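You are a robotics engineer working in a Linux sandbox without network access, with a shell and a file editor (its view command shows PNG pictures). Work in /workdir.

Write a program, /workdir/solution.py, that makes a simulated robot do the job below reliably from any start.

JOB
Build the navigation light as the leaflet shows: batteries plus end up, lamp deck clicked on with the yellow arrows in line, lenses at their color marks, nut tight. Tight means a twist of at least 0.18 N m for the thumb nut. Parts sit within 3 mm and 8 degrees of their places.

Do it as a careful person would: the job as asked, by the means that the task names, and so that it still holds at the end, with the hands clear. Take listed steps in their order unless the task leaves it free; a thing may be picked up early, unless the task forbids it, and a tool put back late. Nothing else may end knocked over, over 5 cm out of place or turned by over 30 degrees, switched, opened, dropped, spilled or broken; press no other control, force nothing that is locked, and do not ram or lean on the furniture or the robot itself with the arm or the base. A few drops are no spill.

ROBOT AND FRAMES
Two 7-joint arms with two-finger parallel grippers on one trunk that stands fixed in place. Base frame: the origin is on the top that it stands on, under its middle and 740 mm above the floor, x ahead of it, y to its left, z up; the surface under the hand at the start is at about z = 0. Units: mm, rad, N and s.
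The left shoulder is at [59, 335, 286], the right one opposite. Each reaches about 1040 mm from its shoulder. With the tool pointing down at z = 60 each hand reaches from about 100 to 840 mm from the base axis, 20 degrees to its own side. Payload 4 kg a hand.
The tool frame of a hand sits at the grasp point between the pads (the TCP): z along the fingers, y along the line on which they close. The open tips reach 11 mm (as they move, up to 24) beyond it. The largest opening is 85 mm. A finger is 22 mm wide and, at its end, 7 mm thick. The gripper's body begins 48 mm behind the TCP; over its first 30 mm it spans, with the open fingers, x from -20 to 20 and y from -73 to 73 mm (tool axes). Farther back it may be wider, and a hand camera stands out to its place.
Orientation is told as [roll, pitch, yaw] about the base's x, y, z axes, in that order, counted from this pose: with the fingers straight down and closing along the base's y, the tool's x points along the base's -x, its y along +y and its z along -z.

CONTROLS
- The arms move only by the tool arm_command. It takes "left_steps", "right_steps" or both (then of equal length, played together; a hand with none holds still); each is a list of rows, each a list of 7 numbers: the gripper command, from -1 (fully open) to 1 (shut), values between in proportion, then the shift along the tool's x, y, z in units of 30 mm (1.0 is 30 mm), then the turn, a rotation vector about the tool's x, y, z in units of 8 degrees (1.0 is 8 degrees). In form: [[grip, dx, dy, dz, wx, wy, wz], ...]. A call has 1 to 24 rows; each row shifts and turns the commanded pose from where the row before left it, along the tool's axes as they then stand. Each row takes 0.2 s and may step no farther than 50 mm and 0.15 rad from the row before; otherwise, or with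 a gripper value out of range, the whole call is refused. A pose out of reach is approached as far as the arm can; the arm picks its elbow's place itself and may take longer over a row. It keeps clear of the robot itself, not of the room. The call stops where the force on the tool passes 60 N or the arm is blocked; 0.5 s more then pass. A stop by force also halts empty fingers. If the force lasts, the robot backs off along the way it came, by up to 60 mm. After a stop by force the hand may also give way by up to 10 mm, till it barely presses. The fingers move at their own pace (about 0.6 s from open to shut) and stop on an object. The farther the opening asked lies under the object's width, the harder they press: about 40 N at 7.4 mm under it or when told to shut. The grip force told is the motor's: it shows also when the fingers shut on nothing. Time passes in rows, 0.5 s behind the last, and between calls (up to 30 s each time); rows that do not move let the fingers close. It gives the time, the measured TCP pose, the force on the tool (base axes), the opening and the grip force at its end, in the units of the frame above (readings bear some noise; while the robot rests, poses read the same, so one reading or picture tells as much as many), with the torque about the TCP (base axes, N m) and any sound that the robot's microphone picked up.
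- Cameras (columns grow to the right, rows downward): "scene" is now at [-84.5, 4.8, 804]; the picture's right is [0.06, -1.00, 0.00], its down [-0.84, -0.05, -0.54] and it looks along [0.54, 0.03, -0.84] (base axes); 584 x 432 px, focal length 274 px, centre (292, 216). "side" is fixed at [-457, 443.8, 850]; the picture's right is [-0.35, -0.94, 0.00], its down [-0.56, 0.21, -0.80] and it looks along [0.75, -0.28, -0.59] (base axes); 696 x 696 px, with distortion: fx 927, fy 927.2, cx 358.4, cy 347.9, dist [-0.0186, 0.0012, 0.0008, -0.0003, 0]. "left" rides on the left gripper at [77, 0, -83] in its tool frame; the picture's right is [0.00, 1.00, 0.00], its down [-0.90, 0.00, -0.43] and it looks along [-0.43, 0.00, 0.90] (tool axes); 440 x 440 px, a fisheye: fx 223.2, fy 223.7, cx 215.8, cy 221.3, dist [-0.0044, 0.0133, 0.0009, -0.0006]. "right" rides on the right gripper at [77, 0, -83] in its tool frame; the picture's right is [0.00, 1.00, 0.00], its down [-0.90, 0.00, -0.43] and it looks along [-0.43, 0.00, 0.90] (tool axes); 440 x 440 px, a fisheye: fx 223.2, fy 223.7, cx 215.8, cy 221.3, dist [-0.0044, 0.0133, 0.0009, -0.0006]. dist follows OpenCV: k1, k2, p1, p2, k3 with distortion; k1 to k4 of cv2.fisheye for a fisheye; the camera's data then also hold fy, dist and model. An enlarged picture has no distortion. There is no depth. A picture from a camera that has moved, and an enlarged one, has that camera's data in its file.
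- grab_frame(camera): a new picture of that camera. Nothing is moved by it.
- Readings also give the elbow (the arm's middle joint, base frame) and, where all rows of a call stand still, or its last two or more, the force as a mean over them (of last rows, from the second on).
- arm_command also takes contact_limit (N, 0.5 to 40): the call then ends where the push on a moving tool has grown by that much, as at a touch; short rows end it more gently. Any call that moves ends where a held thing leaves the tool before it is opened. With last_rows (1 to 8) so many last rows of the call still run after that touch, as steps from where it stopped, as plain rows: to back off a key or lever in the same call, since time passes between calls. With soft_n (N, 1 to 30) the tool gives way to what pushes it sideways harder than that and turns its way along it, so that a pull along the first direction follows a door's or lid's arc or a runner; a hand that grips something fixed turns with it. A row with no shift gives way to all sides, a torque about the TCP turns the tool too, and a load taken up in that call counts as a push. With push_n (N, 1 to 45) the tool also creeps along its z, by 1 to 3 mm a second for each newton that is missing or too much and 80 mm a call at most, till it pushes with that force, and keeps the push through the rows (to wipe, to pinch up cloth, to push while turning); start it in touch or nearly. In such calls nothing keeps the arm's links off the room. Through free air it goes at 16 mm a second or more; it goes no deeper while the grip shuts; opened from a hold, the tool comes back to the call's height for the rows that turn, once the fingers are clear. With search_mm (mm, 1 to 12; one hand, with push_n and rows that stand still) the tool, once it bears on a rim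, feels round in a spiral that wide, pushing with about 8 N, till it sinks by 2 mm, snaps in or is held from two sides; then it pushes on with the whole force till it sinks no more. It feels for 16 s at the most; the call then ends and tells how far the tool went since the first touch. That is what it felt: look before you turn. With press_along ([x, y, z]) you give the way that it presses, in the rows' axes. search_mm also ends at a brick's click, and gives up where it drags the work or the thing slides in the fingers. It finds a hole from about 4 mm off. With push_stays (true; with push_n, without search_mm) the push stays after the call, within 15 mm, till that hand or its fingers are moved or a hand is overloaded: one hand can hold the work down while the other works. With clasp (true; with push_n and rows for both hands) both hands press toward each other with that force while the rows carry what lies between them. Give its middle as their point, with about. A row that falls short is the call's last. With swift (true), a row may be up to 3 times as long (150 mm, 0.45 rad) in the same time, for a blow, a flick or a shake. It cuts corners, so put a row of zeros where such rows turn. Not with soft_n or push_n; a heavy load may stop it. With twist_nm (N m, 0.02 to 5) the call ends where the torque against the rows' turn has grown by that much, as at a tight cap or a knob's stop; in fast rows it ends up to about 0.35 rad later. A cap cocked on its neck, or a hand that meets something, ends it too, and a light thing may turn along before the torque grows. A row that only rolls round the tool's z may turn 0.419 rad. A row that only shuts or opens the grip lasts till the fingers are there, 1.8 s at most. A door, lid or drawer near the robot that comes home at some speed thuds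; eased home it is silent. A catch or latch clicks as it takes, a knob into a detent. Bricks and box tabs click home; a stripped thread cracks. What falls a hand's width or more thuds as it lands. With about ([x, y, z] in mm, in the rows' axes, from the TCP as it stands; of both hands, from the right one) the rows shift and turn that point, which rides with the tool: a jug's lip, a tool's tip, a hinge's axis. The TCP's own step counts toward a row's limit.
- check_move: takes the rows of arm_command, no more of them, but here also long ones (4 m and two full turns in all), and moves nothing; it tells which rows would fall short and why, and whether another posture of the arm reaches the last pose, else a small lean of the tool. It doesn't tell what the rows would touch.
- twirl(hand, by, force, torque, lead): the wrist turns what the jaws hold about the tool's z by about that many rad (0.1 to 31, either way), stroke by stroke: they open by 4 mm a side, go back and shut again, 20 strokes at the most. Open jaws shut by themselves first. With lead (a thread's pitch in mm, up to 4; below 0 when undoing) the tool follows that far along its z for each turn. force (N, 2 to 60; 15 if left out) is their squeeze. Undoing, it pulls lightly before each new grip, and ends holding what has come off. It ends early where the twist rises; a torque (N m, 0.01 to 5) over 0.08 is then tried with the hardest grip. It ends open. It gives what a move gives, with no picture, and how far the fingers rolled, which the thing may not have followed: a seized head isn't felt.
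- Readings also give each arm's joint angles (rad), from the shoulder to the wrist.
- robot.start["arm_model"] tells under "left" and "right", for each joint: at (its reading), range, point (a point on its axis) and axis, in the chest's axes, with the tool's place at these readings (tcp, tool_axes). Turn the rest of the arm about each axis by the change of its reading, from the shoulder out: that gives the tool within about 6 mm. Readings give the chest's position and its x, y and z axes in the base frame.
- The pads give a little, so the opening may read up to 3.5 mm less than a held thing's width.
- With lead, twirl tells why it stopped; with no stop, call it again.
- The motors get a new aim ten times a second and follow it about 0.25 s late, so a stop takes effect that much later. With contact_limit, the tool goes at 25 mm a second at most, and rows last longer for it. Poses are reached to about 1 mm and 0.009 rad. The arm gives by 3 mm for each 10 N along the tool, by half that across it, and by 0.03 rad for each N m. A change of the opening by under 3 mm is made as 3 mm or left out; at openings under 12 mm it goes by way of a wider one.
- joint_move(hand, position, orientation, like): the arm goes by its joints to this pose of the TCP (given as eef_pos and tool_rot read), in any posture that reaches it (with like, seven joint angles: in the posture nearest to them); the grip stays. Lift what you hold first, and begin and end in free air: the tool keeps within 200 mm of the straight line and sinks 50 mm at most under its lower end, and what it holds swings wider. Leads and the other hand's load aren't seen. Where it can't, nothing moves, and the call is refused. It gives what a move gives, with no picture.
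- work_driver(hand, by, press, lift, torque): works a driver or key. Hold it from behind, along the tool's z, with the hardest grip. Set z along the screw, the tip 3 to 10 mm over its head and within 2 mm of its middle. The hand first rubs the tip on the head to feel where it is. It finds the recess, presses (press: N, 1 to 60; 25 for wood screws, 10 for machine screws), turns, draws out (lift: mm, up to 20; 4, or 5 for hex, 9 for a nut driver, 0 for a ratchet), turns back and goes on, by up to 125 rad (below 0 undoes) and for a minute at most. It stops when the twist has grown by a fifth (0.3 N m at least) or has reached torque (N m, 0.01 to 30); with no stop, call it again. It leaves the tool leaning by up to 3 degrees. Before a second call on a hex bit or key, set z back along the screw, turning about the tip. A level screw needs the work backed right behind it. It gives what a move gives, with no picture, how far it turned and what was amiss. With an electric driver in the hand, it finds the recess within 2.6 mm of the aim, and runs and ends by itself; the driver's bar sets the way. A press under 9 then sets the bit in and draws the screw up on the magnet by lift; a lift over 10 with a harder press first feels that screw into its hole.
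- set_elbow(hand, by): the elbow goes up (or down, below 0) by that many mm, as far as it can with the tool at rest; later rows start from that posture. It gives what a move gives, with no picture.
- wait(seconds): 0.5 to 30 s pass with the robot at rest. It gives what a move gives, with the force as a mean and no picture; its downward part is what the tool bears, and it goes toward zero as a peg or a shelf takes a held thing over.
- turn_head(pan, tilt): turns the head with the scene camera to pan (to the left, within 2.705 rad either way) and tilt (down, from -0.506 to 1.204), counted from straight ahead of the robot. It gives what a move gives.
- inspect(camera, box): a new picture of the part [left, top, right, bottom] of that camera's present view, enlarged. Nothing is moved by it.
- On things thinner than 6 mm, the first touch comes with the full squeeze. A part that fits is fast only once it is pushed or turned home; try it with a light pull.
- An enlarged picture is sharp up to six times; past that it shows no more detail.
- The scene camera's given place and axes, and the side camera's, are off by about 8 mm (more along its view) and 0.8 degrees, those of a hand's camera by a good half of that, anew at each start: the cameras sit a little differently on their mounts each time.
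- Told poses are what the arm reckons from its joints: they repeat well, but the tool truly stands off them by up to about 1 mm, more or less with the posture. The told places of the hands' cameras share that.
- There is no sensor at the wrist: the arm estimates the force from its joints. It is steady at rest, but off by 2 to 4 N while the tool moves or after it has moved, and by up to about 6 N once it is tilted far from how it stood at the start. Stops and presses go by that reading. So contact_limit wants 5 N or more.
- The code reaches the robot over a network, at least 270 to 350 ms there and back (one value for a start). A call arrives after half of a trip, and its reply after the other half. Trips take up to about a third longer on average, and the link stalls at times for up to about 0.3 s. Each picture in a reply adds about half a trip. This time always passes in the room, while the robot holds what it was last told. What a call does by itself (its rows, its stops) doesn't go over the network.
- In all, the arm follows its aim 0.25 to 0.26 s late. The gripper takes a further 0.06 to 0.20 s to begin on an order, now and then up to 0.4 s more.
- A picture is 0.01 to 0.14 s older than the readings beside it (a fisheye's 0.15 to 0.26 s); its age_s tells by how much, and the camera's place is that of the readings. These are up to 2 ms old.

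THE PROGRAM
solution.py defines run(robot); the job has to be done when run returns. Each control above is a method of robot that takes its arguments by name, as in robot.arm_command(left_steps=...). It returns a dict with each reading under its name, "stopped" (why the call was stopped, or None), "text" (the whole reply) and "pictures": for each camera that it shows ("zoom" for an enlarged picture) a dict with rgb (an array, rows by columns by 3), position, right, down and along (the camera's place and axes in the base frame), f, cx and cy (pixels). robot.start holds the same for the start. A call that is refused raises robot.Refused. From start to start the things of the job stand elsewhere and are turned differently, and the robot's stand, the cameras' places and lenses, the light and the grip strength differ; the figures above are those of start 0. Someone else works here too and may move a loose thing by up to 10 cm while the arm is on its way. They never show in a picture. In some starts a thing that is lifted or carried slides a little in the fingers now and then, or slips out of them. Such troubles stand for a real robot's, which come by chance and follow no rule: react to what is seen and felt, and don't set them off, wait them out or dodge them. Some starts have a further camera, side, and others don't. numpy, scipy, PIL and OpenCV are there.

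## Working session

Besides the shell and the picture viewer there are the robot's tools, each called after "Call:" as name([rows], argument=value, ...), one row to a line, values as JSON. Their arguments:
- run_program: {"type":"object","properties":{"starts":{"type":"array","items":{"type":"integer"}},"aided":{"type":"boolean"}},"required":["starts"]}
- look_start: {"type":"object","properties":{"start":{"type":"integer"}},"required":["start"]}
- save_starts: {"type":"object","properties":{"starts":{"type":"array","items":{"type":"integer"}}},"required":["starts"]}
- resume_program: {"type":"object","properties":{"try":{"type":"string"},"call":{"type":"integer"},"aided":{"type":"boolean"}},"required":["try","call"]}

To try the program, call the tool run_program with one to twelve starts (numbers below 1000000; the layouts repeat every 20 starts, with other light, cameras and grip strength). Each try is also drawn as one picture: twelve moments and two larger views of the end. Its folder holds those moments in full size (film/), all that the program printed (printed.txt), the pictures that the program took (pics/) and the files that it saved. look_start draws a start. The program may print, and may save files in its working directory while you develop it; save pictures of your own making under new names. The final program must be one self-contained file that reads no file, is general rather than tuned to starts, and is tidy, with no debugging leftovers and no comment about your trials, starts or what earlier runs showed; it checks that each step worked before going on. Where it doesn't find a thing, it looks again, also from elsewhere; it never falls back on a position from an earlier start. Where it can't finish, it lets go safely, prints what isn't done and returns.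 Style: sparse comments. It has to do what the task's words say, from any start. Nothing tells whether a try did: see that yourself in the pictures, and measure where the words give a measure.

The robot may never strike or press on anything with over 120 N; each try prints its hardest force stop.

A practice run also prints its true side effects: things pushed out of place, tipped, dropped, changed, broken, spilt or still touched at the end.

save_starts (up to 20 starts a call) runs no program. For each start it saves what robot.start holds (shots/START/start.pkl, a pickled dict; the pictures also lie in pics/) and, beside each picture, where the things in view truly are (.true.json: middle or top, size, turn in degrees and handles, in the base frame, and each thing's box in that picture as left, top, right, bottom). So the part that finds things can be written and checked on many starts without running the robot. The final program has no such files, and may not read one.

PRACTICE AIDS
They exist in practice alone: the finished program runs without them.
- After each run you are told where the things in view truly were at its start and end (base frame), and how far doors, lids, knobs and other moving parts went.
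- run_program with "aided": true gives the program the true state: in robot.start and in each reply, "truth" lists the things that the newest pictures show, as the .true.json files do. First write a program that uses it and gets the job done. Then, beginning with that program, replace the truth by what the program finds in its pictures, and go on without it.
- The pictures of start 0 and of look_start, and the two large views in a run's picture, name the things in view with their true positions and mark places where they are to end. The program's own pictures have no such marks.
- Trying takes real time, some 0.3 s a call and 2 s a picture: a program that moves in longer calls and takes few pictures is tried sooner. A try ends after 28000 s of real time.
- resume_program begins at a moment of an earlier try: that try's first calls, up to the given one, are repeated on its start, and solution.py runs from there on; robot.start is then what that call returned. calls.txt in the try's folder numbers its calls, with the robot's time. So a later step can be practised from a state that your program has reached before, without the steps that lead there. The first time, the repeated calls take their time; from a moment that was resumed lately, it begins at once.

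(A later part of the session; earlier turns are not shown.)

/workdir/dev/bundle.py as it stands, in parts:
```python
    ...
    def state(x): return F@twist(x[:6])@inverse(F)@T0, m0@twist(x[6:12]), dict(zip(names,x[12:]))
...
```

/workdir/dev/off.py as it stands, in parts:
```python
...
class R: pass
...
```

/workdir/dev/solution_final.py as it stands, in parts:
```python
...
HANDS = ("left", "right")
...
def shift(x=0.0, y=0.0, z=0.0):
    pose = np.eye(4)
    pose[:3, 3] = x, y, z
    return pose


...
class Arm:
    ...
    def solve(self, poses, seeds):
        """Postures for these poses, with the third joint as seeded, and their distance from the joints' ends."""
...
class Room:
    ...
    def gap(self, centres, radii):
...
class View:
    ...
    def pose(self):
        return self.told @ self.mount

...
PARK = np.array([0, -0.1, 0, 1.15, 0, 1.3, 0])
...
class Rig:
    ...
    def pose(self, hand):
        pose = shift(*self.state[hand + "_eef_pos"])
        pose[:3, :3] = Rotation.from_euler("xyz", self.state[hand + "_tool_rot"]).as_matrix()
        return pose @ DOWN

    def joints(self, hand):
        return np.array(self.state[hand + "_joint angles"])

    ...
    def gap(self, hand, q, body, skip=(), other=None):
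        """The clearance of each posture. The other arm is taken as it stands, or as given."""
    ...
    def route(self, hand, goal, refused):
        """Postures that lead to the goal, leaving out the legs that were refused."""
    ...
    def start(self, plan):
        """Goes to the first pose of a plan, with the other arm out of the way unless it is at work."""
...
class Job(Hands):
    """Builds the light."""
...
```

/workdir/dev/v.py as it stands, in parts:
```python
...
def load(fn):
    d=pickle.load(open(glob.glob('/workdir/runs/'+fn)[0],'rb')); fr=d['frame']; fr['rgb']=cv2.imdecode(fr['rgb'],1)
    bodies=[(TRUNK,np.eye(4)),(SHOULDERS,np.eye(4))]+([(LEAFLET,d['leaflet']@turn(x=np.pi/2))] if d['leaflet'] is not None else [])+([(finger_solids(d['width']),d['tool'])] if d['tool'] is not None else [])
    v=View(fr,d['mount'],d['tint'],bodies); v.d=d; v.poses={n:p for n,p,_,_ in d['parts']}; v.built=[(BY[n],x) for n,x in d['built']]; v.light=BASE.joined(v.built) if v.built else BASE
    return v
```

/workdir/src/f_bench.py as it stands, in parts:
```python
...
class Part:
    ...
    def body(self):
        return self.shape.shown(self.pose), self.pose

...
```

```bash
cd /workdir; cat src/b_arm.py; cat src/h_job.py
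```

```text
# ---------------------------------------------------------------- arms and free space

def tip_reach(opening):
    """How far the fingertips stand beyond the TCP at this opening."""
    sine = 0.649 - (85 - opening) / 114.3
    return min(24.0, 11 + 57.15 * (np.sqrt(1 - sine ** 2) - 0.761))


def hand_balls(opening):
    """The hand as balls (x, y, z, radius) in the tool frame."""
    tip, half = tip_reach(opening), opening / 2
    balls = [(0, 0, z, 39) for z in (-115, -155, -195, -235, -275)] + [(81, 0, -90, 20), (-52, 0, -93, 22)]
    for side in (-1, 1):
        knuckle, link = np.array([half + 14, tip - 47]), np.array([49 + opening / 10, -58])
        balls += [(62, 25 * side, -143, 24), (0, 18 * side, -69, 21), (0, side * link[0], link[1], 16),
                  (0, side * knuckle[0], knuckle[1], 14),
                  (0, side * (knuckle[0] + link[0]) / 2, (knuckle[1] + link[1]) / 2, 15)]
        balls += [(x, side * (half + 3.3), tip - 3.5, 3.5) for x in (-7, 0, 7)]
        balls += [(x, side * (half + 6.5), tip - z, 6.5) for x in (-4.5, 4.5) for z in (13, 23, 33)]
    return np.array(balls, float)


def trunk_balls():
    foot = [(0, 0, 25, 52), (0, 0, 65, 45), (50, 0, 100, 30), (10, 0, 100, 34), (-55, 0, 100, 38)]
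    pole = [(-160 * s, 0, 100 + 650 * s, 27) for s in np.linspace(0.05, 1, 17)]
    return np.array(foot + pole + [(-130, 0, 800, 85)], float)


class Arm:
    """Kinematics of one arm, for many postures at once."""

    def __init__(self, model, chest):
        self.at = np.array(model["at"])
        self.low, self.high = np.array(model["range"]).T
        self.points = np.array(model["point"]) + chest
        self.axes = unit(np.array(model["axis"]))
        self.tool = shift(*(np.array(model["tcp"]) + chest))
        self.tool[:3, :3] = Rotation.from_matrix(np.array(model["tool_axes"]).T).as_matrix()
        self.column = np.array([(*self.points[0, :2], z, 50) for z in (30, 100, 170, 230)])

    def chain(self, q):
        """Joint points, joint axes and tool pose."""
        rot, pos = np.tile(np.eye(3), (len(q), 1, 1)), np.zeros((len(q), 3))
        points, axes = [], []
        for i, (point, axis) in enumerate(zip(self.points, self.axes)):
            points.append(rot @ point + pos)
            axes.append(rot @ axis)
            cross = np.cross(np.eye(3), axis)
            angle = (q[:, i] - self.at[i])[:, None, None]
            rot = rot @ (np.eye(3) + np.sin(angle) * cross + (1 - np.cos(angle)) * (cross @ cross))
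            pos = points[-1] - rot @ point
        tool = np.tile(np.eye(4), (len(q), 1, 1))
        tool[:, :3, :3], tool[:, :3, 3] = rot, pos
        return np.stack(points, 1), np.stack(axes, 1), tool @ self.tool

    def seed(self, poses, swivel):
        wrist = poses[:, :3, 3] - 310 * poses[:, :3, 2] - self.points[1]
        q = np.tile([0, 0.4, 0, 1.7, 0, 1.0, 0], (len(poses), 1))
        q[:, 2] = swivel
        q[:, 0] = np.arctan2(wrist[:, 1], wrist[:, 0]) * self.axes[0, 2] + 0.8 * q[:, 2]
        axes = np.swapaxes(self.chain(q)[2][:, :3, :3], 1, 2) @ poses[:, :3, :3]
        roll = np.arctan2(axes[:, 1, 0] - axes[:, 0, 1], axes[:, 0, 0] + axes[:, 1, 1])
        q[:, 6] = roll * np.sign(self.axes[6] @ self.tool[:3, 2])
        return q

    def solve(self, poses, seeds):
        """Postures for these poses, with the third joint as seeded, and their distance from the joints' ends."""
        q, error = seeds.copy(), np.ones(len(seeds))
        for _ in range(30):
            busy = error > 2e-4
            if not busy.any():
                break
            points, axes, tool = self.chain(q[busy])
            spin = Rotation.from_matrix(poses[busy, :3, :3] @ np.swapaxes(tool[:, :3, :3], 1, 2)).as_rotvec()
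            miss = np.c_[(poses[busy, :3, 3] - tool[:, :3, 3]) / 300, spin]
            error[busy] = np.linalg.norm(miss, axis=1)
            jacobian = np.concatenate([np.cross(axes, tool[:, None, :3, 3] - points) / 300, axes], 2)
            jacobian[:, 2] = 0
            normal = np.swapaxes(jacobian, 1, 2) @ jacobian + 1e-3 * np.eye(6)
            step = (jacobian @ np.linalg.solve(normal, miss[..., None]))[..., 0]
            q[busy] += step / np.maximum(1, np.abs(step).max(1, keepdims=True) / 0.5)
        q = wrap(q)
        slack = np.minimum(q - self.low, self.high - q)
        slack[:, 3] = np.minimum(slack[:, 3], q[:, 3] - 0.25)
        return q, np.where(error < 2e-3, slack.min(1), -1)

    def balls(self, q, hand):
        """Ball centres and radii: eight for the shoulder and upper arm, then the rest, the hand last."""
        points, axes, tool = self.chain(q)
        shoulder, elbow, wrist = points[:, 1], points[:, 3], points[:, 5]
        links = [(shoulder + s * axes[:, 1], 52) for s in (-28, 28)]
        links += [(shoulder + s * (elbow - shoulder), 48) for s in np.linspace(0.15, 0.85, 6)]
        links += [(elbow + s * axes[:, 3], 52) for s in (-28, 28)]
        links += [(elbow + s * (wrist - elbow), 43) for s in (0.2, 0.4, 0.6, 0.8)]
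        links += [(wrist + s * axes[:, 5], 42) for s in (-20, 20)]
        in_hand = np.einsum("nij,mj->nmi", tool[:, :3, :3], hand[:, :3]) + tool[:, None, :3, 3]
        centres = np.concatenate([np.stack([c for c, _ in links], 1), in_hand], 1)
        return centres, np.r_[[r for _, r in links], hand[:, 3]]


def ball_gap(centres, radii, others, other_radii):
    apart = np.linalg.norm(centres[:, :, None] - others[..., None, :, :], axis=3)
    return (apart - radii[:, None] - other_radii).min((1, 2))


class Room:
    """What the arms have to keep clear of, apart from the parts."""

    def __init__(self):
        self.low = np.array([-130.0, -445.0])
        self.high = np.array([620.0, 445.0])
        self.leaflet = None
        self.trunk = trunk_balls()

    def admit(self, place):
        """The table goes on for a good hand's width round every part."""
        self.low = np.minimum(self.low, place[:2] - 115)
        self.high = np.maximum(self.high, place[:2] + 115)

    def gap(self, centres, radii):
        border = np.minimum(centres[..., :2] - self.low, self.high - centres[..., :2])
        border[..., 0] += np.maximum(centres[..., 2] - 400, 0)
        gap = border.min(2) + 15
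        if self.leaflet is None:
            gap = np.minimum(gap, np.hypot(np.maximum(280 - centres[..., 0], 0), np.maximum(centres[..., 2] - 270, 0)))
        else:
            x, y, z = np.moveaxis(apply(inverse(self.leaflet), centres), 2, 0)
            across = np.maximum.reduce([0.892 * x + 0.453 * z, z - 265, -195 - x])
            gap = np.minimum(gap, np.hypot(np.maximum(across, 0), np.maximum(np.abs(y) - 210, 0)))
        return (gap - radii).min(1)


# ---------------------------------------------------------------- the job

ORDER = [BATTERY] * 4 + [SEAL, DECK, LAMP, *LENSES, LID, NUT]
SEATED = np.array([2, 2, 3, 0.03, 0.03, 0.1])
# Ways in which the seal ring hangs on the battery holder: shift toward its low side, height, tilt in degrees.
HANGS = ((0, 28, 8), (0, 35, 11), (0.4, 37.5, 15), (1.3, 36, 20), (2, 37, 25), (4.5, 42.5, 11), (4, 40, 19))
PITCH = 1.0
TWIST = 0.38


class Job(Hands):
    """Builds the light."""

    def prepare(self):
        """Finds the parts and sets the hands' cameras right."""
        for hand in HANDS:
            self.glide(hand, shift(z=430 - self.pose(hand)[2, 3]) @ self.pose(hand), step=45)
        self.survey()
        for hand in HANDS:
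            if not any(self.calibrate(hand) for _ in range(5)):
                raise Setback(f"the {hand} hand's camera could not be set right")
            if hand == HANDS[0]:
                self.correct_survey()
        for part in self.parts:
            if part.pose is None and part.shape is not BLOCK:
                self.search(part)

    def awkward(self):
        """Whether some seat is out of easy reach for both hands."""
        for shape in (BATTERY, SEAL, *LENSES):
            part = Part(shape)
            for seat in self.seats(shape):
                options = [(pose, grasp.pose) for grasp in building_grasps(shape)
                           for pose in spins(self.base.pose @ seat, shape is SEAL)]
                plans = [plan for hand in HANDS for plan in self.landings(hand, part, 14, options, True)]
                if min([plan.cost for plan in plans], default=np.inf) > 1.5:
                    return True
        return False

    def choose(self, part):
        """The move that builds a part in, or else one that brings it nearer to that."""
        move = None
        if tilt(part.pose) < 0.3 and part is not self.base:
            goals = [self.base.pose @ seat for seat in self.seats(part.shape)]
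            move = self.best_move(part, self.picks(part, building_grasps(part.shape), True), goals, True)
        if move is None or move.pick.cost > 3.2:
            roomier = self.shifting_move(part, shifting_grasps(part.shape))
            if move is None or (roomier and roomier.pick.cost < move.pick.cost - 1.5):
                move = roomier
        return move or self.shifting_move(part, rescuing_grasps(part.shape))

    def sight(self, hand):
        """Measures where the light stands; tells whether that is about where it was thought to be."""
        base, before = self.base, self.base.pose
        if not self.measure(base, hand):
            if not self.take_stock([self.picture(hand, base.middle, 200)], [base]):
                self.search(base)
            return False
        distance, angle = difference(before, base.pose)
        return distance < 12 and (angle < 0.2 or LID in base.shape.pieces)

    def circle_light(self, hand):
        """Takes the hand's camera about a quarter of the way round the light."""
        yaws = heading((self.pose(hand) @ inverse(DOWN))[:, 0]) + np.array([1.2, 1.6, 2.0, -1.6])
        for plan in self.vantage(hand, (*self.base.middle[:2], self.base.top), 90, yaws, [0], 20)[:1]:
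            self.start(plan)

    def watch(self, hand):
        """Measures the light from close above, going back over it if it had to be looked for."""
        for _ in range(4):
            if self.sight(hand):
                return
            self.circle_light(hand)
        raise Setback("the base does not keep its place")

    def height(self, part, goal):
        """How far a held part is above its goal."""
        return ((self.pose(part.hand) @ part.in_hand) - goal)[2, 3]

    def push(self, hand, force, **options):
        return self.rows(hand, np.zeros((4, 6)), push_n=force, **options)

    def line_up(self, part, seat):
        """Brings a held part over its seat; gives its goal."""
        for _ in range(4):
            self.carry(part, self.base.pose @ seat, True)
            if self.sight(part.hand):
                break
        else:
            raise Setback("the base does not keep its place")
        if not self.check_grip(part) or tilt(part.pose) > 12 * DEG:
            raise Setback(f"the {part.name} has shifted in the fingers")
        goal = self.base.pose @ seat
        if self.free_to_spin(part, True):
            goal = spun_like(goal, part.pose)
        self.glide(part.hand, shift(z=self.height(part, goal)) @ goal @ inverse(part.in_hand), step=20)
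        return goal

    def lower(self, part, goal, slack=2.5):
        """Lets a held part down into its seat, feeling for it if need be; tells whether it came within slack of it."""
        hand, tool = part.hand, goal @ inverse(part.in_hand)
        bottom, entry = LEVELS[part.shape]
        if not self.glide(hand, shift(z=entry - bottom + 10) @ tool, step=5, contact_limit=9) and part.shape is not DECK:
            return False
        if self.hover(hand, shift(z=entry - bottom + 4) @ tool, 0.45):
            self.glide(hand, shift(z=-self.height(part, goal) - 1) @ self.aim[hand], step=4, contact_limit=7)
        note(f"   {part.name} height {self.height(part, goal):.1f} off {((self.pose(hand) @ part.in_hand) - goal)[:2, 3]}")  # dbg
        for _ in range(4):
            before = self.height(part, goal)
            self.push(hand, 10)
            if self.height(part, goal) > before - 2:
                break
        if self.height(part, goal) > slack:
            note(f"   {part.name} FEEL at {self.height(part, goal):.1f}")  # dbg
            self.push(hand, 10, search_mm=2.5)
        note(f"   {part.name} height {self.height(part, goal):.1f} off {((self.pose(hand) @ part.in_hand) - goal)[:2, 3]}")  # dbg
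        return -4 < self.height(part, goal) < slack

    def seal_pose(self, hand):
        """How the seal ring lies on the base, in the base's frame; or None."""
        self.watch(hand)
        base, others = self.base.pose, [self.base.body]
        view = self.picture(hand, apply(base, (0, 0, 35)), 48)
        guesses = [shift(z=z) for z in (24.2, 28, 32, 36, 44)]
        guesses += [turn(z=yaw) @ shift(x, 0, z) @ turn(y=pitch * DEG) for yaw in circle(16) for x, z, pitch in HANGS]
        guesses.sort(key=lambda guess: -view.likeness(*view.cover(SEAL, base @ guess, others))[0])
        fits = [fit(SEAL.solids, base @ guess, [view], np.array([2, 2, 3, 0.1, 0.1, 0.01]), 2.7, others) for guess in guesses[:5]]
        pose, quality = max(fits, key=lambda found: found[1])
        ring = Part(SEAL); ring.pose = pose; show(view, [ring], "seal", others); note(f"   seal q{quality:.2f} {P4(inverse(base) @ pose)} {TRUE(self, ring)}")  # dbg
        return inverse(base) @ pose if quality > 0.35 else None

    def press_seal(self, hand, pose):
        """Pushes the ring down with a fingertip on its high side, drawing that side outward.

        The fingers may wedge on the battery holder, so they open before they rise.
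        """
        slope, frame = tilt(pose), turn(z=heading(pose[:2, 2]) + np.pi)
        inner, level = 26.3, 31.5
        if apply(pose, SEAL.hull)[:, 2].max() > 46:
            cells = [x + np.sqrt(49 - max(abs(y) - 11.5, 0) ** 2) for x, y in HOLES @ frame[:2, :2] if abs(y) < 18.5]
            inner, level = max(max(cells) + 1, pose[:3, 3] @ frame[:3, 0] + 24.6 * np.cos(slope) - 8 * np.sin(slope)), 44
        opening, frame = inner + 27, self.base.pose @ frame
        tools = [frame @ shift(inner - opening / 2) @ turn(z=side * np.pi / 2) @ DOWN @ shift(z=-tip_reach(opening))
                 for side in (-1, 1)]
        for plan in self.plans(hand, [[shift(z=z) @ tool for z in (110, level)] for tool in tools],
                               0.0, opening, [self.base])[:1]:
            tool = tools[plan.index]
            self.start(plan)
            self.grip(hand, opening)
            if self.hover(hand, shift(z=72) @ tool, 0.45):
                if not self.glide(hand, shift(z=level - 72) @ self.aim[hand], step=3, contact_limit=6):
                    self.glide(hand, shift(*3 * (level > 40) * frame[:3, 0]) @ self.aim[hand], step=0.6, push_n=10)
                    self.push(hand, 12)
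            note("   seal pressed to", self.pose(hand)[2, 3] - tip_reach(opening))  # dbg
            self.glide(hand, shift(z=3) @ self.pose(hand))
            self.grip(hand, opening + 10)
            self.glide(hand, shift(z=115) @ tool, step=18)

    def fit_seal(self, part, goal):
        """No finger fits between ring and batteries, so the ring is let go just over them and then pressed home.

        It swings toward the fingers as they open. If it still hangs in the end, the deck's rim presses it.
        """
        hand, tool = part.hand, goal @ inverse(part.in_hand)
        lead = 1.7 * unit((goal - tool)[:2, 3])
        if not self.hover(hand, shift(*lead, self.base.top - 1 - goal[2, 3]) @ tool, 0.3):
            return False
        self.release(part, 45)
        part.lose(self.base.middle)
        for _ in range(6):
            pose = self.seal_pose(hand)
            if pose is None:
                self.circle_light(hand)
                pose = self.seal_pose(hand)
            if pose is None:
                raise Setback("the seal ring missed the base")
            if pose[2, 3] < ON_BASE[SEAL][0] + 2.5 and tilt(pose) < 5 * DEG:
                break
            self.press_seal(hand, pose)
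        return True

    def clicked(self):
        return any("snap" in sound or "click" in sound for sound in self.heard)

    def click_deck(self, part, goal):
        self.heard.clear()
        self.lower(part, goal, 6)
        for force in (22, 34, 45):
            if not self.clicked() and self.height(part, goal) < 6:
                self.push(part.hand, force)
                note(f"   {part.name} height {self.height(part, goal):.1f} {self.heard}")  # dbg
        return self.clicked()

    def fit_lens(self, part, goal):
        """A lens may cling to the inner finger, so the open hand eases inward, and then shuts to feel whether it is empty."""
        hand = part.hand
        if not self.lower(part, goal):
            return False
        part.hand = None
        self.grip(hand, 12.6)
        self.glide(hand, shift(*2.5 * unit((goal - self.pose(hand))[:2, 3])) @ self.aim[hand], step=1.3)
        self.glide(hand, shift(z=20) @ self.aim[hand], step=5)
        if self.grip(hand, 0.0) > 3:
            part.hand = hand
            return False
        self.glide(hand, shift(z=45) @ self.aim[hand], step=15)
        return True

    def screw_nut(self, part, goal):
        """Runs the nut down its thread, all but the last turn. At the thread's start it may jump off and take again."""
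        hand = part.hand
        if not self.lower(part, goal, 9.5):
            return False
        angle = 2 * np.pi * (self.height(part, goal) - 1) / PITCH
        part.hand, part.pose, self.opening[hand] = None, goal, part.width + 13
        for _ in range(8):
            if angle < 1:
                break
            reply = self.call("twirl", hand=hand, by=min(angle, 11), lead=PITCH, force=15, torque=0.25)
            self.aim[hand] = self.pose(hand)
            if not reply["stopped"]:
                angle -= 11
            elif "come off" in reply["stopped"]:
                self.grip(hand, part.width + 13)
            else:
                break
        self.tighten(part, hand)
        return True

    def tighten(self, nut, hand):
        """Turns the nut till the twist ends three strokes in a row. Pressing on it keeps the base from turning along."""
        arm, grasp, firm = self.arms[hand], building_grasps(NUT)[0], 0
        for _ in range(40):
            self.grip(hand, grasp.width + 13)
            self.roll(hand, -1.4 - np.sign(arm.axes[6] @ arm.tool[:3, 2]) * self.joints(hand)[6])
            self.measure(self.base, hand)
            nut.pose = spun_like(self.base.pose @ self.seats(NUT)[0], self.pose(hand) @ inverse(grasp.pose))
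            self.glide(hand, nut.pose @ grasp.pose @ turn(z=0.1))
            if abs(self.grip(hand, 0.0) - grasp.width) > 3:
                break
            self.push(hand, 16)
            before = self.pose(hand)
            self.roll(hand, 2.3, 0.1, push_n=16, twist_nm=TWIST)
            firm = firm + 1 if difference(before, self.pose(hand))[1] < 1.2 else 0
            note("   stroke", round(difference(before, self.pose(hand))[1], 2), [(t['name'][-4:], t['centre'], t['yaw']) for t in self.state.get('truth') or [] if 'nut' in t['name'] or 'base' in t['name']])  # dbg
            if firm == 3:
                break
        self.grip(hand, grasp.width + 13)
        self.glide(hand, self.pose(hand) @ shift(z=-60), step=15)
        if firm < 3:
            nut.lose(self.base.middle)
            raise Setback("the thumb nut does not get tight")

    def insert(self, part, seat):
        """Puts a held part in its seat and lets go of it."""
        hand = part.hand
        put = {SEAL: self.fit_seal, DECK: self.click_deck, NUT: self.screw_nut,
               **dict.fromkeys(LENSES, self.fit_lens)}.get(part.shape, self.lower)
        for _ in range(3):
            if put(part, self.line_up(part, seat)):
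                break
            note("MISSED", part.name)  # dbg
            self.back_off(hand)
        else:
            raise Setback(f"the {part.name} does not go into its seat")
        if part.hand:
            self.release(part, 65)

    def confirm(self, part, seat, hand):
        """Sees that a part is in its seat, if need be from other sides."""
        shape = part.shape
        for look in range(3):
            part.pose, part.exact = self.base.pose @ seat, True
            self.watch(hand)
            goal, others = self.base.pose @ seat, [self.base.body]
            view = self.picture(hand, apply(goal, shape.centre), shape.size + 14)
            part.pose, quality = fit(shape.solids, goal, [view], SEATED, 4, others)
            note(f"   confirm {part.name} q{quality:.2f} {P4(inverse(goal) @ part.pose)} {TRUE(self, part)}")  # dbg
            show(view, [part], "confirm", others)  # dbg
            distance, angle = difference(goal, part.pose)
            if quality > 0.42 and distance < 3 and angle < 8 * DEG:
                return
            if look < 2:
                self.circle_light(hand)
        part.lose(self.base.middle)
        raise Setback(f"the {part.name} is not in its seat")

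    def recover(self):
        """Gets the hands clear of the parts, and empty."""
        for hand in HANDS:
            try:
                self.back_off(hand)
                if self.held(hand):
                    self.put_aside(self.held(hand))
            except Setback:
                if self.held(hand):
                    raise

    def is_fast(self, part):
        """Whether a part that was found again has clicked or is screwed on to the light, so that it must not be lifted."""
        gap = difference(part.pose, self.base.pose @ self.seats(part.shape)[0])[0]
        return (part.shape is DECK and gap < 2.5 and self.clicked()) or (part.shape is NUT and gap < 6.5)

    def advance(self, part):
        """Builds a part in and gives its seat, or else only makes that easier and gives None."""
        shape = part.shape
        if part.pose is None:
            self.search(part)
        if self.is_fast(part):
            hand, seat = HANDS[int(self.base.middle[1] < 0)], self.seats(shape)[0]
            self.circle_light(hand)
            if shape is NUT:
                self.tighten(part, hand)
        else:
            if not self.built and self.awkward():
                part = self.base
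            move = self.pick(part, lambda: self.choose(part))
            if not move.building:
                self.set_down(part, move.goal)
                return None
            hand, seat = move.hand, min(self.seats(shape), key=lambda seat: difference(self.base.pose @ seat, move.goal)[0])
            self.insert(part, seat)
        if shape is not SEAL:
            self.confirm(part, seat, hand)
        return seat

    def build_in(self, shape):
        reason = None
        self.heard.clear()
        for _ in range(18):
            try:
                if self.base.pose is None:
                    self.search(self.base)
                part = min((part for part in self.parts if part.shape is shape),
                           key=lambda part: 0 if part.pose is None else np.linalg.norm(part.middle - self.base.middle))
                seat = self.advance(part)
            except Setback as setback:
                note("SETBACK", setback)  # dbg
                print(f"Setback: {setback}.")
                self.recover()
                if isinstance(setback, Missing) and isinstance(reason, Missing):
                    raise
                reason = setback
                continue
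            if seat is not None:
                self.parts.remove(part)
                self.built.append((shape, seat))
                self.base.shape = BASE.joined(self.built)
                return
        raise Setback(reason or f"the {shape.name} cannot be brought into reach")

    def withdraw(self):
        """Lets go of what is still held, on whatever lies under it, and parks the arms."""
        for hand in HANDS:
            try:
                part = self.held(hand)
                if part:
                    self.glide(hand, shift(z=-apply(part.pose, part.shape.hull)[:, 2].min()) @ self.pose(hand),
                               5, contact_limit=6)
                    self.release(part)
                self.back_off(hand)
                self.park(hand)
            except Setback as setback:
                print(f"The {hand} arm stays where it is: {setback}.")


def run(robot):
    warnings.simplefilter("ignore")
    job = Job(robot)
    try:
        job.prepare()
        for shape in ORDER:
            job.build_in(shape)
    except Setback as setback:
        print(f"Not built in: {', '.join(shape.name for shape in ORDER[len(job.built):])}. Why: {setback}.")
    job.withdraw()
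```

```bash
cd /workdir; sed -n 1,120p src/f_bench.py; cd dev; cat > t_park.py <<'X'
from off import *
import os
for s in sorted(os.listdir('/workdir/shots'),key=int):
    r=R(); r.start=pickle.load(open(f'/workdir/shots/{s}/start.pkl','rb'))
    job=Job(r); out=[]
    g0=[job.gap(h,job.joints(h)[None],job.body(h))[0] for h in HANDS]
    for h in HANDS:
        arm=job.arms[h]; pose=shift(z=430-job.pose(h)[2,3])@job.pose(h)
        q,sl=arm.solve(pose[None],job.joints(h)[None]); job.state[h+'_joint angles']=q[0]
    for h in HANDS:
        now=job.joints(h); g=job.gap(h,now[None],job.body(h))[0]
        goal=np.r_[PARK[:6],np.clip(now[6],-2,2)]
        try:
            rt=job.route(h,goal,()); out.append(f'{h} gap {g:.0f} ok {len(rt)}'); job.state[h+'_joint angles']=goal
        except Refusal as e: out.append(f'{h} gap {g:.0f} FAIL {now}')
    print(s,np.round(g0),job.pose('left')[:3,3],job.pose('right')[:3,3],out)
X
python t_park.py
```

```text
# ---------------------------------------------------------------- keeping track of the parts

BEARINGS = dict(zip(LENSES, (np.pi, -0.982, 0.982)))
# Heights of a part's bottom in its seat and where it first meets the light, over the base's or else the deck's bottom.
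ON_BASE = {BATTERY: (18, 44), SEAL: (24.2, 44), DECK: (32, 44)}
ON_DECK = {LAMP: (49.2, 104), **dict.fromkeys(LENSES, (42.6, 49.6)), LID: (75.8, 104), NUT: (92, 104)}
LEVELS = {**ON_BASE, **ON_DECK}


def twins(shape, pose):
    """A pose, and the upturned one if the part is the same that way and does not stand upright."""
    return [pose, shape.upturned(pose)] if shape in (SEAL, LAMP, *LENSES) and pose[2, 2] < 0.8 else [pose]


class Part:
    """A loose thing. In a hand, in_hand is its pose in the tool frame and width the opening that it keeps."""

    def __init__(self, shape):
        self.shape, self.name = shape, shape.name
        self.pose = self.hand = self.in_hand = self.width = self.lost_near = None
        self.exact = False

    def lose(self, near):
        self.pose, self.hand, self.exact, self.lost_near = None, None, False, near

    @property
    def middle(self):
        return apply(self.pose, self.shape.centre)

    @property
    def body(self):
        return self.shape.shown(self.pose), self.pose

    @property
    def balls(self):
        return self.shape.placed_balls(self.pose)

    @property
    def top(self):
        return apply(self.pose, self.shape.hull)[:, 2].max()


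class Bench(Rig):
    """The robot with its map of the table."""

    def __init__(self, robot):
        super().__init__(robot)
        self.parts = [Part(shape) for shape in SHAPES for _ in range(shape.count)]
        self.base = next(part for part in self.parts if part.shape is BASE)
        self.built = []

    def seats(self, shape):
        """Where a part may go, in the frame of the light's base."""
        if shape is BATTERY:
            taken = [seat[:2, 3] for _, seat in self.built]
            return [shift(*hole, ON_BASE[shape][0]) @ turn(z=heading(hole)) for hole in HOLES
                    if all(np.linalg.norm(hole - other) > 7 for other in taken)]
        if shape in ON_BASE:
            return [shift(z=ON_BASE[shape][0])]
        return [shift(z=ON_BASE[DECK][0] + ON_DECK[shape][0]) @ turn(z=BEARINGS.get(shape, 0))]

    def others(self, but=None):
        return [part for part in self.parts if part is not but and part.pose is not None]

    def bodies(self, but):
        """The parts that may hide, or stand behind, the one that is looked at."""
        return [part.body for part in self.others(but) if part.hand
                or (part.exact and np.linalg.norm(part.middle - but.middle) < 110 + part.shape.size)]

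    def take_stock(self, views, wanted, lost=None):
        """Enters in the map those of the wanted parts that the views show, and gives them. The lost one may lie anyhow."""
        found = [(score, shape, pose, view.pose[:3, 3]) for view in views
                 for shape in dict.fromkeys(part.shape for part in wanted)
                 for score, pose in detect(view, shape, lost is not None and shape is lost.shape)]
        fixed = [part for part in self.others() if part not in wanted or (part is self.base and part.shape is not BASE)]
        seen = []
        for score, shape, pose, eye in sorted(found, key=lambda item: -item[0]):
            middle = apply(pose, shape.centre)
            free = [part for part in wanted if part.shape is shape and part not in seen]
            outside = np.any(middle[:2] < self.room.low) or np.any(middle[:2] > self.room.high)
            in_shoulder = any(np.linalg.norm(middle - arm.column[0, :3]) < 60 for arm in self.arms.values())
            if not free or in_shoulder or score < (0.6 if outside else 0.47):
                continue
            known = [part for part in seen + fixed if part not in free]
            rays = unit(apply(pose, shape.hull[::5]) * 0.7 + middle * 0.3 - eye)
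            if np.isfinite(cast([part.body for part in known], eye, rays)[0]).mean() > 0.55 or any(
                    np.linalg.norm((part.middle - middle)[:2]) < 0.4 * min(part.shape.size + shape.size, 100)
                    for part in known if not part.hand):
                continue
            part = min(free, key=lambda part: 45 if part.pose is None else np.linalg.norm(part.middle - middle))
            note(f"   seen {shape.name} {score:.2f} {P4(pose)} was {P4(part.pose)}")  # dbg
            part.pose, part.exact = pose, False
            seen.append(part)
            self.room.admit(middle)
        if isinstance(views, list): show(views[0], seen, "stock")  # dbg
        return seen

    def survey(self, lost=None):
        """Looks over the table from the head."""
        for hand in HANDS:
            if not self.held(hand):
                self.park(hand)
        self.call("turn_head", pan=0.0, tilt=1.1)
        self.frames["scene"] = self.call("grab_frame", camera="scene")["pictures"]["scene"]
        if "scene" not in self.tints:
            self.picture("scene", (330, 0, 0), 250)
        if self.room.leaflet is None:
            self.room.leaflet = find_leaflet(self.view("scene", self.frames["scene"]))
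            note("leaflet", P4(self.room.leaflet))  # dbg
        tiles = [(x, y, 0) for x in (110, 290, 490, 730) for y in (-400, -135, 135, 400)]
        self.take_stock((self.picture("scene", tile, 150) for tile in tiles),
                        [part for part in self.parts if not part.hand], lost)

    def correct_survey(self):
        """Shifts what only the head has seen by the error of its camera, which the base's true place shows."""
        for hand in HANDS:
            self.park(hand)
        offsets = [(self.base.pose - pose)[:2, 3] for _, pose in detect(self.picture("scene", self.base.middle, 120), BASE)]
0 [-12.  26.] [415.5 198.1 262.6] [ 430.7 -161.8  336. ] ['left gap 28 ok 1', 'right gap 33 ok 1']
1 [27. 48.] [427.2 336.6 312.5] [366.8 -83.7 334.1] ['left gap 45 ok 1', 'right gap 78 ok 1']
2 [-24.  28.] [491.7 231.7 261.7] [ 436.2 -145.9  313.9] ['left gap -2 ok 1', 'right gap 43 ok 1']
3 [-89.  17.] [390.9 469.8 353.8] [373.5 -45.4 302.7] ['left gap -88 ok 1', 'right gap 84 ok 1']
4 [ 19. -12.] [381.8 256.1 304. ] [ 436.4 -143.8  260.3] ['left gap 32 ok 1', 'right gap 50 ok 1']
5 [  -8. -176.] [375.8 -18.7 275.3] [ 506.2 -557.2  249.2] ['left gap 91 ok 1', 'right gap -176 ok 1']
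6 [-12. -12.] [375.9   8.5 263.9] [ 528.2 -368.   252.6] ['left gap 88 ok 1', 'right gap 13 ok 2']
7 [ 34. -66.] [428.5 166.5 335.3] [ 482.  -252.1  318.6] ['left gap 38 ok 1', 'right gap -41 ok 1']
8 [  50. -103.] [543.3  -2.1 344.3] [ 399.6 -484.2  283.8] ['left gap 99 ok 1', 'right gap -103 ok 1']
9 [-125.   -7.] [482.3 506.4 265.1] [373.9 -41.6 279. ] ['left gap -125 ok 1', 'right gap 83 ok 1']
10 [-7.  7.] [547.4 375.5 278.8] [ 447.6 -103.3  292.5] ['left gap 6 ok 2', 'right gap 77 ok 1']
11 [-12.  13.] [488.6 238.1 258.7] [ 443.4 -124.5  298.8] ['left gap 28 ok 1', 'right gap 61 ok 1']
12 [ 52. -92.] [367.7  79.6 337.9] [ 477.  -260.6  255. ] ['left gap 77 ok 1', 'right gap -50 ok 1']
13 [ -8. -74.] [455.   67.7 273.2] [ 430.6 -455.8  310.4] ['left gap 82 ok 1', 'right gap -74 ok 1']
14 [-5. 41.] [481.4 252.8 286. ] [367.7 -78.8 327.4] ['left gap 6 ok 1', 'right gap 78 ok 1']
15 [-12.  37.] [510.5 185.9 259. ] [ 436.3 -144.8  323.8] ['left gap 34 ok 1', 'right gap 46 ok 1']
16 [ 56. -38.] [441.1 130.2 346.3] [ 486.4 -243.1  305. ] ['left gap 62 ok 1', 'right gap -18 ok 1']
17 [ 22. -96.] [436.6 144.4 307.6] [ 463.6 -284.5  325.7] ['left gap 52 ok 1', 'right gap -70 ok 1']
18 [-12. -12.] [454.4  70.8 251.3] [ 532.7 -365.2  244.3] ['left gap 81 ok 1', 'right gap 16 ok 2']
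19 [ 63. -82.] [364.2  92.6 348.2] [ 487.6 -240.2  284.4] ['left gap 77 ok 1', 'right gap -43 ok 1']
170 [-147.   21.] [469.9 272.8 255.9] [452.6 -79.3 307.2] ['left gap -86 FAIL [ 2.46 -0.65  1.45  1.21  0.7   1.93  2.38]', 'right gap 80 ok 1']
1001 [-12.  12.] [509.5 379.7 263.9] [374.  -44.3 297.4] ['left gap 2 ok 2', 'right gap 83 ok 1']
1002 [-29. -19.] [405.2 218.1 317.5] [ 503.9 -204.1  280. ] ['left gap -15 ok 1', 'right gap 7 ok 1']
1003 [-61.  10.] [497.7 443.3 341.8] [374.3 -37.4 296.4] ['left gap -62 ok 1', 'right gap 84 ok 1']
1004 [-67.  15.] [433.6 327.7 347.1] [451.  -88.7 300.5] ['left gap -56 ok 1', 'right gap 78 ok 1']
1005 [  30. -187.] [453.1 -78.4 316.5] [ 374.6 -568.3  315.5] ['left gap 106 ok 1', 'right gap -187 ok 1']
1006 [  8. -33.] [452.7  81.  293.5] [ 426.9 -415.1  250.7] ['left gap 79 ok 1', 'right gap -33 ok 1']
1007 [-12.  14.] [428.5 167.6 263.3] [ 433.6 -153.1  299.4] ['left gap 40 ok 1', 'right gap 39 ok 1']
1008 [-12. -37.] [375.4 -29.2 255.5] [ 447.6 -418.8  288.2] ['left gap 89 ok 1', 'right gap -37 ok 2']
1009 [-74.   2.] [430.8 455.4 308.3] [375.2   3.4 287.9] ['left gap -74 ok 1', 'right gap 89 ok 1']
1010 [-87.  68.] [460.4 289.5 305.2] [372.1 -58.1 353.9] ['left gap -60 ok 1', 'right gap 81 ok 1']
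1011 [-59.  -8.] [522.1 278.6 262.5] [ 430.3 -162.1  277. ] ['left gap -27 ok 1', 'right gap 34 ok 1']
1012 [  11. -142.] [537.4  84.9 296.3] [ 357.  -289.4  336.3] ['left gap 84 ok 1', 'right gap -38 ok 1']
1013 [  13. -106.] [543.   24.5 307.4] [ 521.9 -488.1  255.4] ['left gap 95 ok 1', 'right gap -107 ok 1']
1014 [-12. -12.] [412.1 204.6 267.8] [ 432.2 -157.8  253. ] ['left gap 29 ok 1', 'right gap 37 ok 1']
1015 [-59.  38.] [497.3 219.1 284.5] [ 437.2 -143.9  327.1] ['left gap -22 ok 1', 'right gap 46 ok 1']
1016 [-12. -12.] [519.6 161.9 247.5] [ 504.3 -201.9  253. ] ['left gap 51 ok 1', 'right gap 15 ok 1']
1017 [ -8. -75.] [447.  106.9 273.8] [ 478.4 -257.7  306.3] ['left gap 75 ok 1', 'right gap -47 ok 1']
1018 [ -12. -135.] [375.7  15.5 257.1] [ 427.3 -336.2  341.5] ['left gap 85 ok 1', 'right gap -109 ok 1']
1019 [ 29. -61.] [430.4 162.2 314.6] [ 488.5 -238.2  279.5] ['left gap 48 ok 1', 'right gap -29 ok 1']
```

```bash
cd /workdir; ls runs/052_start170; cat runs/052_start170/calls.txt; cat runs/052_start170/printed.txt
```

```text
calls.txt
film
film.png
pics
printed.txt
solution.py
1 1.5 s arm_command
2 3.0 s arm_command
3 6.1 s joint_move
Not built in: battery, battery, battery, battery, seal ring, lamp deck, lamp ring, white lens, green lens, red lens, lid, thumb nut. Why: the left arm finds no clear way.
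The left arm stays where it is: the left arm finds no clear way.
```

```bash
cd /workdir/dev; cat > t_park2.py <<'X'
from off import *
import os
for s in sorted(os.listdir('/workdir/shots'),key=int):
    st=pickle.load(open(f'/workdir/shots/{s}/start.pkl','rb'))
    print(s,np.array(st['left_joint angles']),np.array(st['left_elbow']),np.array(st['right_joint angles']),np.array(st['right_elbow']))
st=pickle.load(open(f'/workdir/shots/170/start.pkl','rb'))
print(st['arm_model']['left']['range'])
X
python t_park2.py; ls ../shots/170 ../shots/170/pics
```

```text
0 [-0.18  0.28 -0.68  1.75  0.19  1.18  2.59] [171.1 356.9 691. ] [-0.14  0.32 -0.78  1.48  0.23  1.43  2.49] [ 185.  -354.9  687. ]
1 [-2.24 -0.77 -1.29  1.65 -0.74  1.71 -2.21] [235.9  90.  583. ] [ 0.43  0.22 -0.31  1.54  0.07  1.4   2.4 ] [ 143. -298.  697.]
2 [-0.35  0.5  -0.88  1.54  0.4   1.29  2.55] [243.9 404.  657. ] [-0.07  0.35 -0.73  1.5   0.24  1.38  2.46] [ 201.  -345.9  682. ]
3 [-0.08  0.11  0.37  1.6  -0.04  1.44 -2.69] [108.1 339.1 704.1] [ 0.66  0.29 -0.1   1.53  0.03  1.32  2.38] [ 158.  -261.2  688.9]
4 [-0.32  0.1  -0.59  1.78  0.06  1.27  2.85] [ 95.1 348.  704.9] [ 0.    0.38 -0.64  1.62  0.24  1.22  2.45] [ 213.1 -335.9  677.9]
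5 [ 0.79  0.41 -0.06  1.44  0.03  1.29  2.29] [183.1 213.8 670.9] [-0.12  0.53  0.59  1.4  -0.3   1.29 -2.42] [ 275.  -362.1  645.9]
6 [ 0.74  0.38 -0.07  1.53  0.03  1.23  2.33] [177. 229. 677.] [ 0.53  0.56  1.    1.52 -0.47  1.33 -2.63] [ 260.  -222.9  639.9]
7 [-0.08  0.29 -0.67  1.5   0.18  1.42  2.55] [174.1 346.1 691. ] [-0.55  0.54 -1.22  1.45  0.51  1.49  2.48] [ 235.9 -448.9  649.1]
8 [ 0.57  0.72 -0.07  0.69  0.05  1.73  2.52] [294.8 184.  602.8] [ 0.2   0.21  0.77  1.75 -0.15  1.24 -2.53] [ 152. -319.  696.]
9 [ 0.12  0.46  0.79  1.53 -0.33  1.3  -2.43] [248.9 315.1 662.2] [ 0.64  0.31 -0.13  1.58  0.04  1.25  2.36] [ 167.1 -256.9  686. ]
10 [ 0.45  0.56  0.95  1.38 -0.46  1.42 -2.66] [270.1 236.  637.9] [ 0.17  0.41 -0.54  1.46  0.21  1.34  2.42] [ 221.1 -309.9  674. ]
11 [-0.13  0.4  -0.49  1.57  0.2   1.22  2.75] [218.1 356.9 675.1] [ 0.05  0.38 -0.63  1.49  0.23  1.34  2.44] [ 214.2 -327.9  678.2]
12 [ 0.39  0.23 -0.38  1.51  0.08  1.41  2.38] [149.  300.1 695.8] [-0.6   0.64 -1.27  1.62  0.62  1.36  2.38] [ 257.1 -476.   627.9]
13 [ 0.34  0.45 -0.38  1.42  0.17  1.3   2.41] [233.  274.9 665. ] [ 0.48  0.3   1.08  1.64 -0.27  1.36 -2.5 ] [ 180.  -278.2  685.8]
14 [-0.3   0.39 -0.69  1.54  0.26  1.3   2.72] [206.  383.1 677.1] [ 0.46  0.23 -0.28  1.54  0.07  1.38  2.39] [ 146.1 -294.   696.1]
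15 [-0.15  0.53 -0.74  1.45  0.36  1.3   2.52] [267.1 368.1 650.2] [-0.04  0.34 -0.7   1.48  0.22  1.41  2.47] [ 196.9 -342.9  683.1]
16 [ 0.09  0.34 -0.57  1.38  0.18  1.48  2.49] [195.1 324.2 683.9] [-0.44  0.48 -1.01  1.47  0.41  1.42  2.56] [ 229.1 -418.9  661.1]
17 [ 0.02  0.34 -0.61  1.52  0.2   1.35  2.5 ] [194.9 334.  684.1] [-0.71  0.56 -1.37  1.5   0.55  1.52  2.49] [ 217.1 -479.9  646. ]
18 [ 0.32  0.47 -0.41  1.48  0.19  1.24  2.4 ] [239.9 277.1 662.9] [ 0.53  0.58  1.01  1.52 -0.5   1.32 -2.62] [ 267.  -217.   634.9]
19 [ 0.39  0.2  -0.34  1.52  0.07  1.44  2.42] [135.9 305.  698.9] [-0.54  0.66 -1.32  1.51  0.64  1.47  2.34] [ 273.  -468.9  622.1]
170 [ 2.4  -0.89  1.45  1.7   0.88  1.59  2.14] [305.1 540.  555.9] [ 0.31  0.41 -0.4   1.37  0.16  1.39  2.44] [ 221.2 -285.   671.9]
1001 [ 0.46  0.46  0.87  1.55 -0.36  1.3  -2.68] [236.1 250.9 659.9] [ 0.66  0.29 -0.11  1.54  0.03  1.31  2.37] [ 159.7 -259.7  689. ]
1002 [-0.59  0.33 -1.19  1.65  0.31  1.38  2.49] [163.  409.9 686.2] [-0.29  0.55 -0.95  1.44  0.45  1.38  2.47] [ 265.  -401.1  647.1]
1003 [ 0.14  0.36  0.59  1.35 -0.2   1.49 -2.7 ] [212.1 315.1 678. ] [ 0.67  0.31 -0.11  1.52  0.03  1.31  2.36] [ 163.2 -255.   686.9]
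1004 [-0.88  0.36 -1.23  1.54  0.34  1.48  2.78] [142.8 445.1 682.1] [ 0.22  0.42 -0.5   1.41  0.2   1.37  2.41] [ 225.2 -298.9  672. ]
1005 [ 0.88  0.64  0.17  0.92 -0.1   1.58  2.4 ] [225.9 139.  622.1] [-0.37  0.21  0.35  1.6  -0.07  1.34 -2.41] [ 142.  -369.   696.9]
1006 [ 0.26  0.43 -0.47  1.4   0.19  1.35  2.41] [229.1 292.  670. ] [ 0.63  0.35  1.15  1.82 -0.34  1.19 -2.52] [ 186.3 -249.   679.1]
1007 [-0.06  0.33 -0.63  1.67  0.21  1.2   2.52] [192.9 344.  685. ] [-0.1   0.35 -0.75  1.55  0.24  1.33  2.46] [ 200.  -351.1  682. ]
1008 [ 0.58  0.48 -0.41  1.45  0.2   1.26  2.12] [223.1 229.1 660. ] [ 0.68  0.45  1.33  1.68 -0.45  1.37 -2.42] [ 212.9 -218.9  661.9]
1009 [ 0.2   0.23  0.67  1.64 -0.15  1.33 -2.65] [159.  317.1 695.1] [ 0.77  0.38 -0.05  1.45  0.02  1.32  2.31] [ 174.9 -225.2  677. ]
1010 [-0.71  0.51 -1.27  1.57  0.49  1.43  2.55] [204.  467.9 656. ] [ 0.56  0.25 -0.2   1.42  0.05  1.47  2.38] [ 150.  -278.9  693.9]
1011 [-0.47  0.58 -0.97  1.47  0.48  1.34  2.61] [260.  439.9 640.1] [-0.13  0.36 -0.77  1.63  0.26  1.26  2.46] [ 202.1 -356.   681.1]
1012 [ 0.24  0.61 -0.46  1.11  0.26  1.48  2.49] [292.1 279.  633.1] [ 1.97 -0.56  1.19  1.81  0.52  1.57  2.29] [ 153.9 -528.9  643.9]
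1013 [ 0.43  0.68 -0.31  0.91  0.19  1.57  2.47] [301.  226.  614.2] [ 0.15  0.54  0.79  1.44 -0.39  1.32 -2.48] [ 279. -305.  644.]
1014 [-0.18  0.26 -0.65  1.75  0.17  1.19  2.62] [160.8 355.  694.1] [-0.11  0.39 -0.75  1.67  0.28  1.19  2.43] [ 213.9 -354.1  676.9]
1015 [-0.44  0.64 -1.23  1.46  0.61  1.46  2.35] [280.  445.1 626.1] [-0.04  0.34 -0.71  1.46  0.22  1.42  2.47] [ 197.1 -343.2  682.9]
1016 [-0.08  0.58 -0.72  1.41  0.39  1.29  2.47] [285.  354.9 640. ] [-0.25  0.55 -0.87  1.5   0.43  1.29  2.48] [ 268.  -391.9  646. ]
1017 [ 0.13  0.42 -0.57  1.51  0.23  1.28  2.41] [227.1 314.  671.9] [-0.58  0.56 -1.25  1.49  0.53  1.47  2.46] [ 237.9 -459.1  644.8]
1018 [ 0.64  0.38 -0.21  1.56  0.08  1.21  2.29] [188.1 242.  677. ] [-0.98  0.56 -1.59  1.57  0.56  1.58  2.54] [ 170.9 -518.9  646. ]
1019 [ 0.01  0.29 -0.55  1.54  0.15  1.36  2.57] [176.1 335.2 690. ] [-0.48  0.58 -1.16  1.51  0.54  1.4   2.44] [ 256.  -444.2  641. ]
[[-3.05433, 3.05433], [-2.19911, 2.19911], [-3.05433, 3.05433], [0.03491, 2.53073], [-3.05433, 3.05433], [-2.04204, 2.04204], [-3.05433, 3.05433]]
../shots/170:
pics
start.pkl

../shots/170/pics:
000_left.json
000_left.png
000_left.true.json
000_right.json
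000_right.png
000_right.true.json
000_scene.json
000_scene.png
000_scene.true.json
000_side.json
000_side.png
000_side.true.json
```

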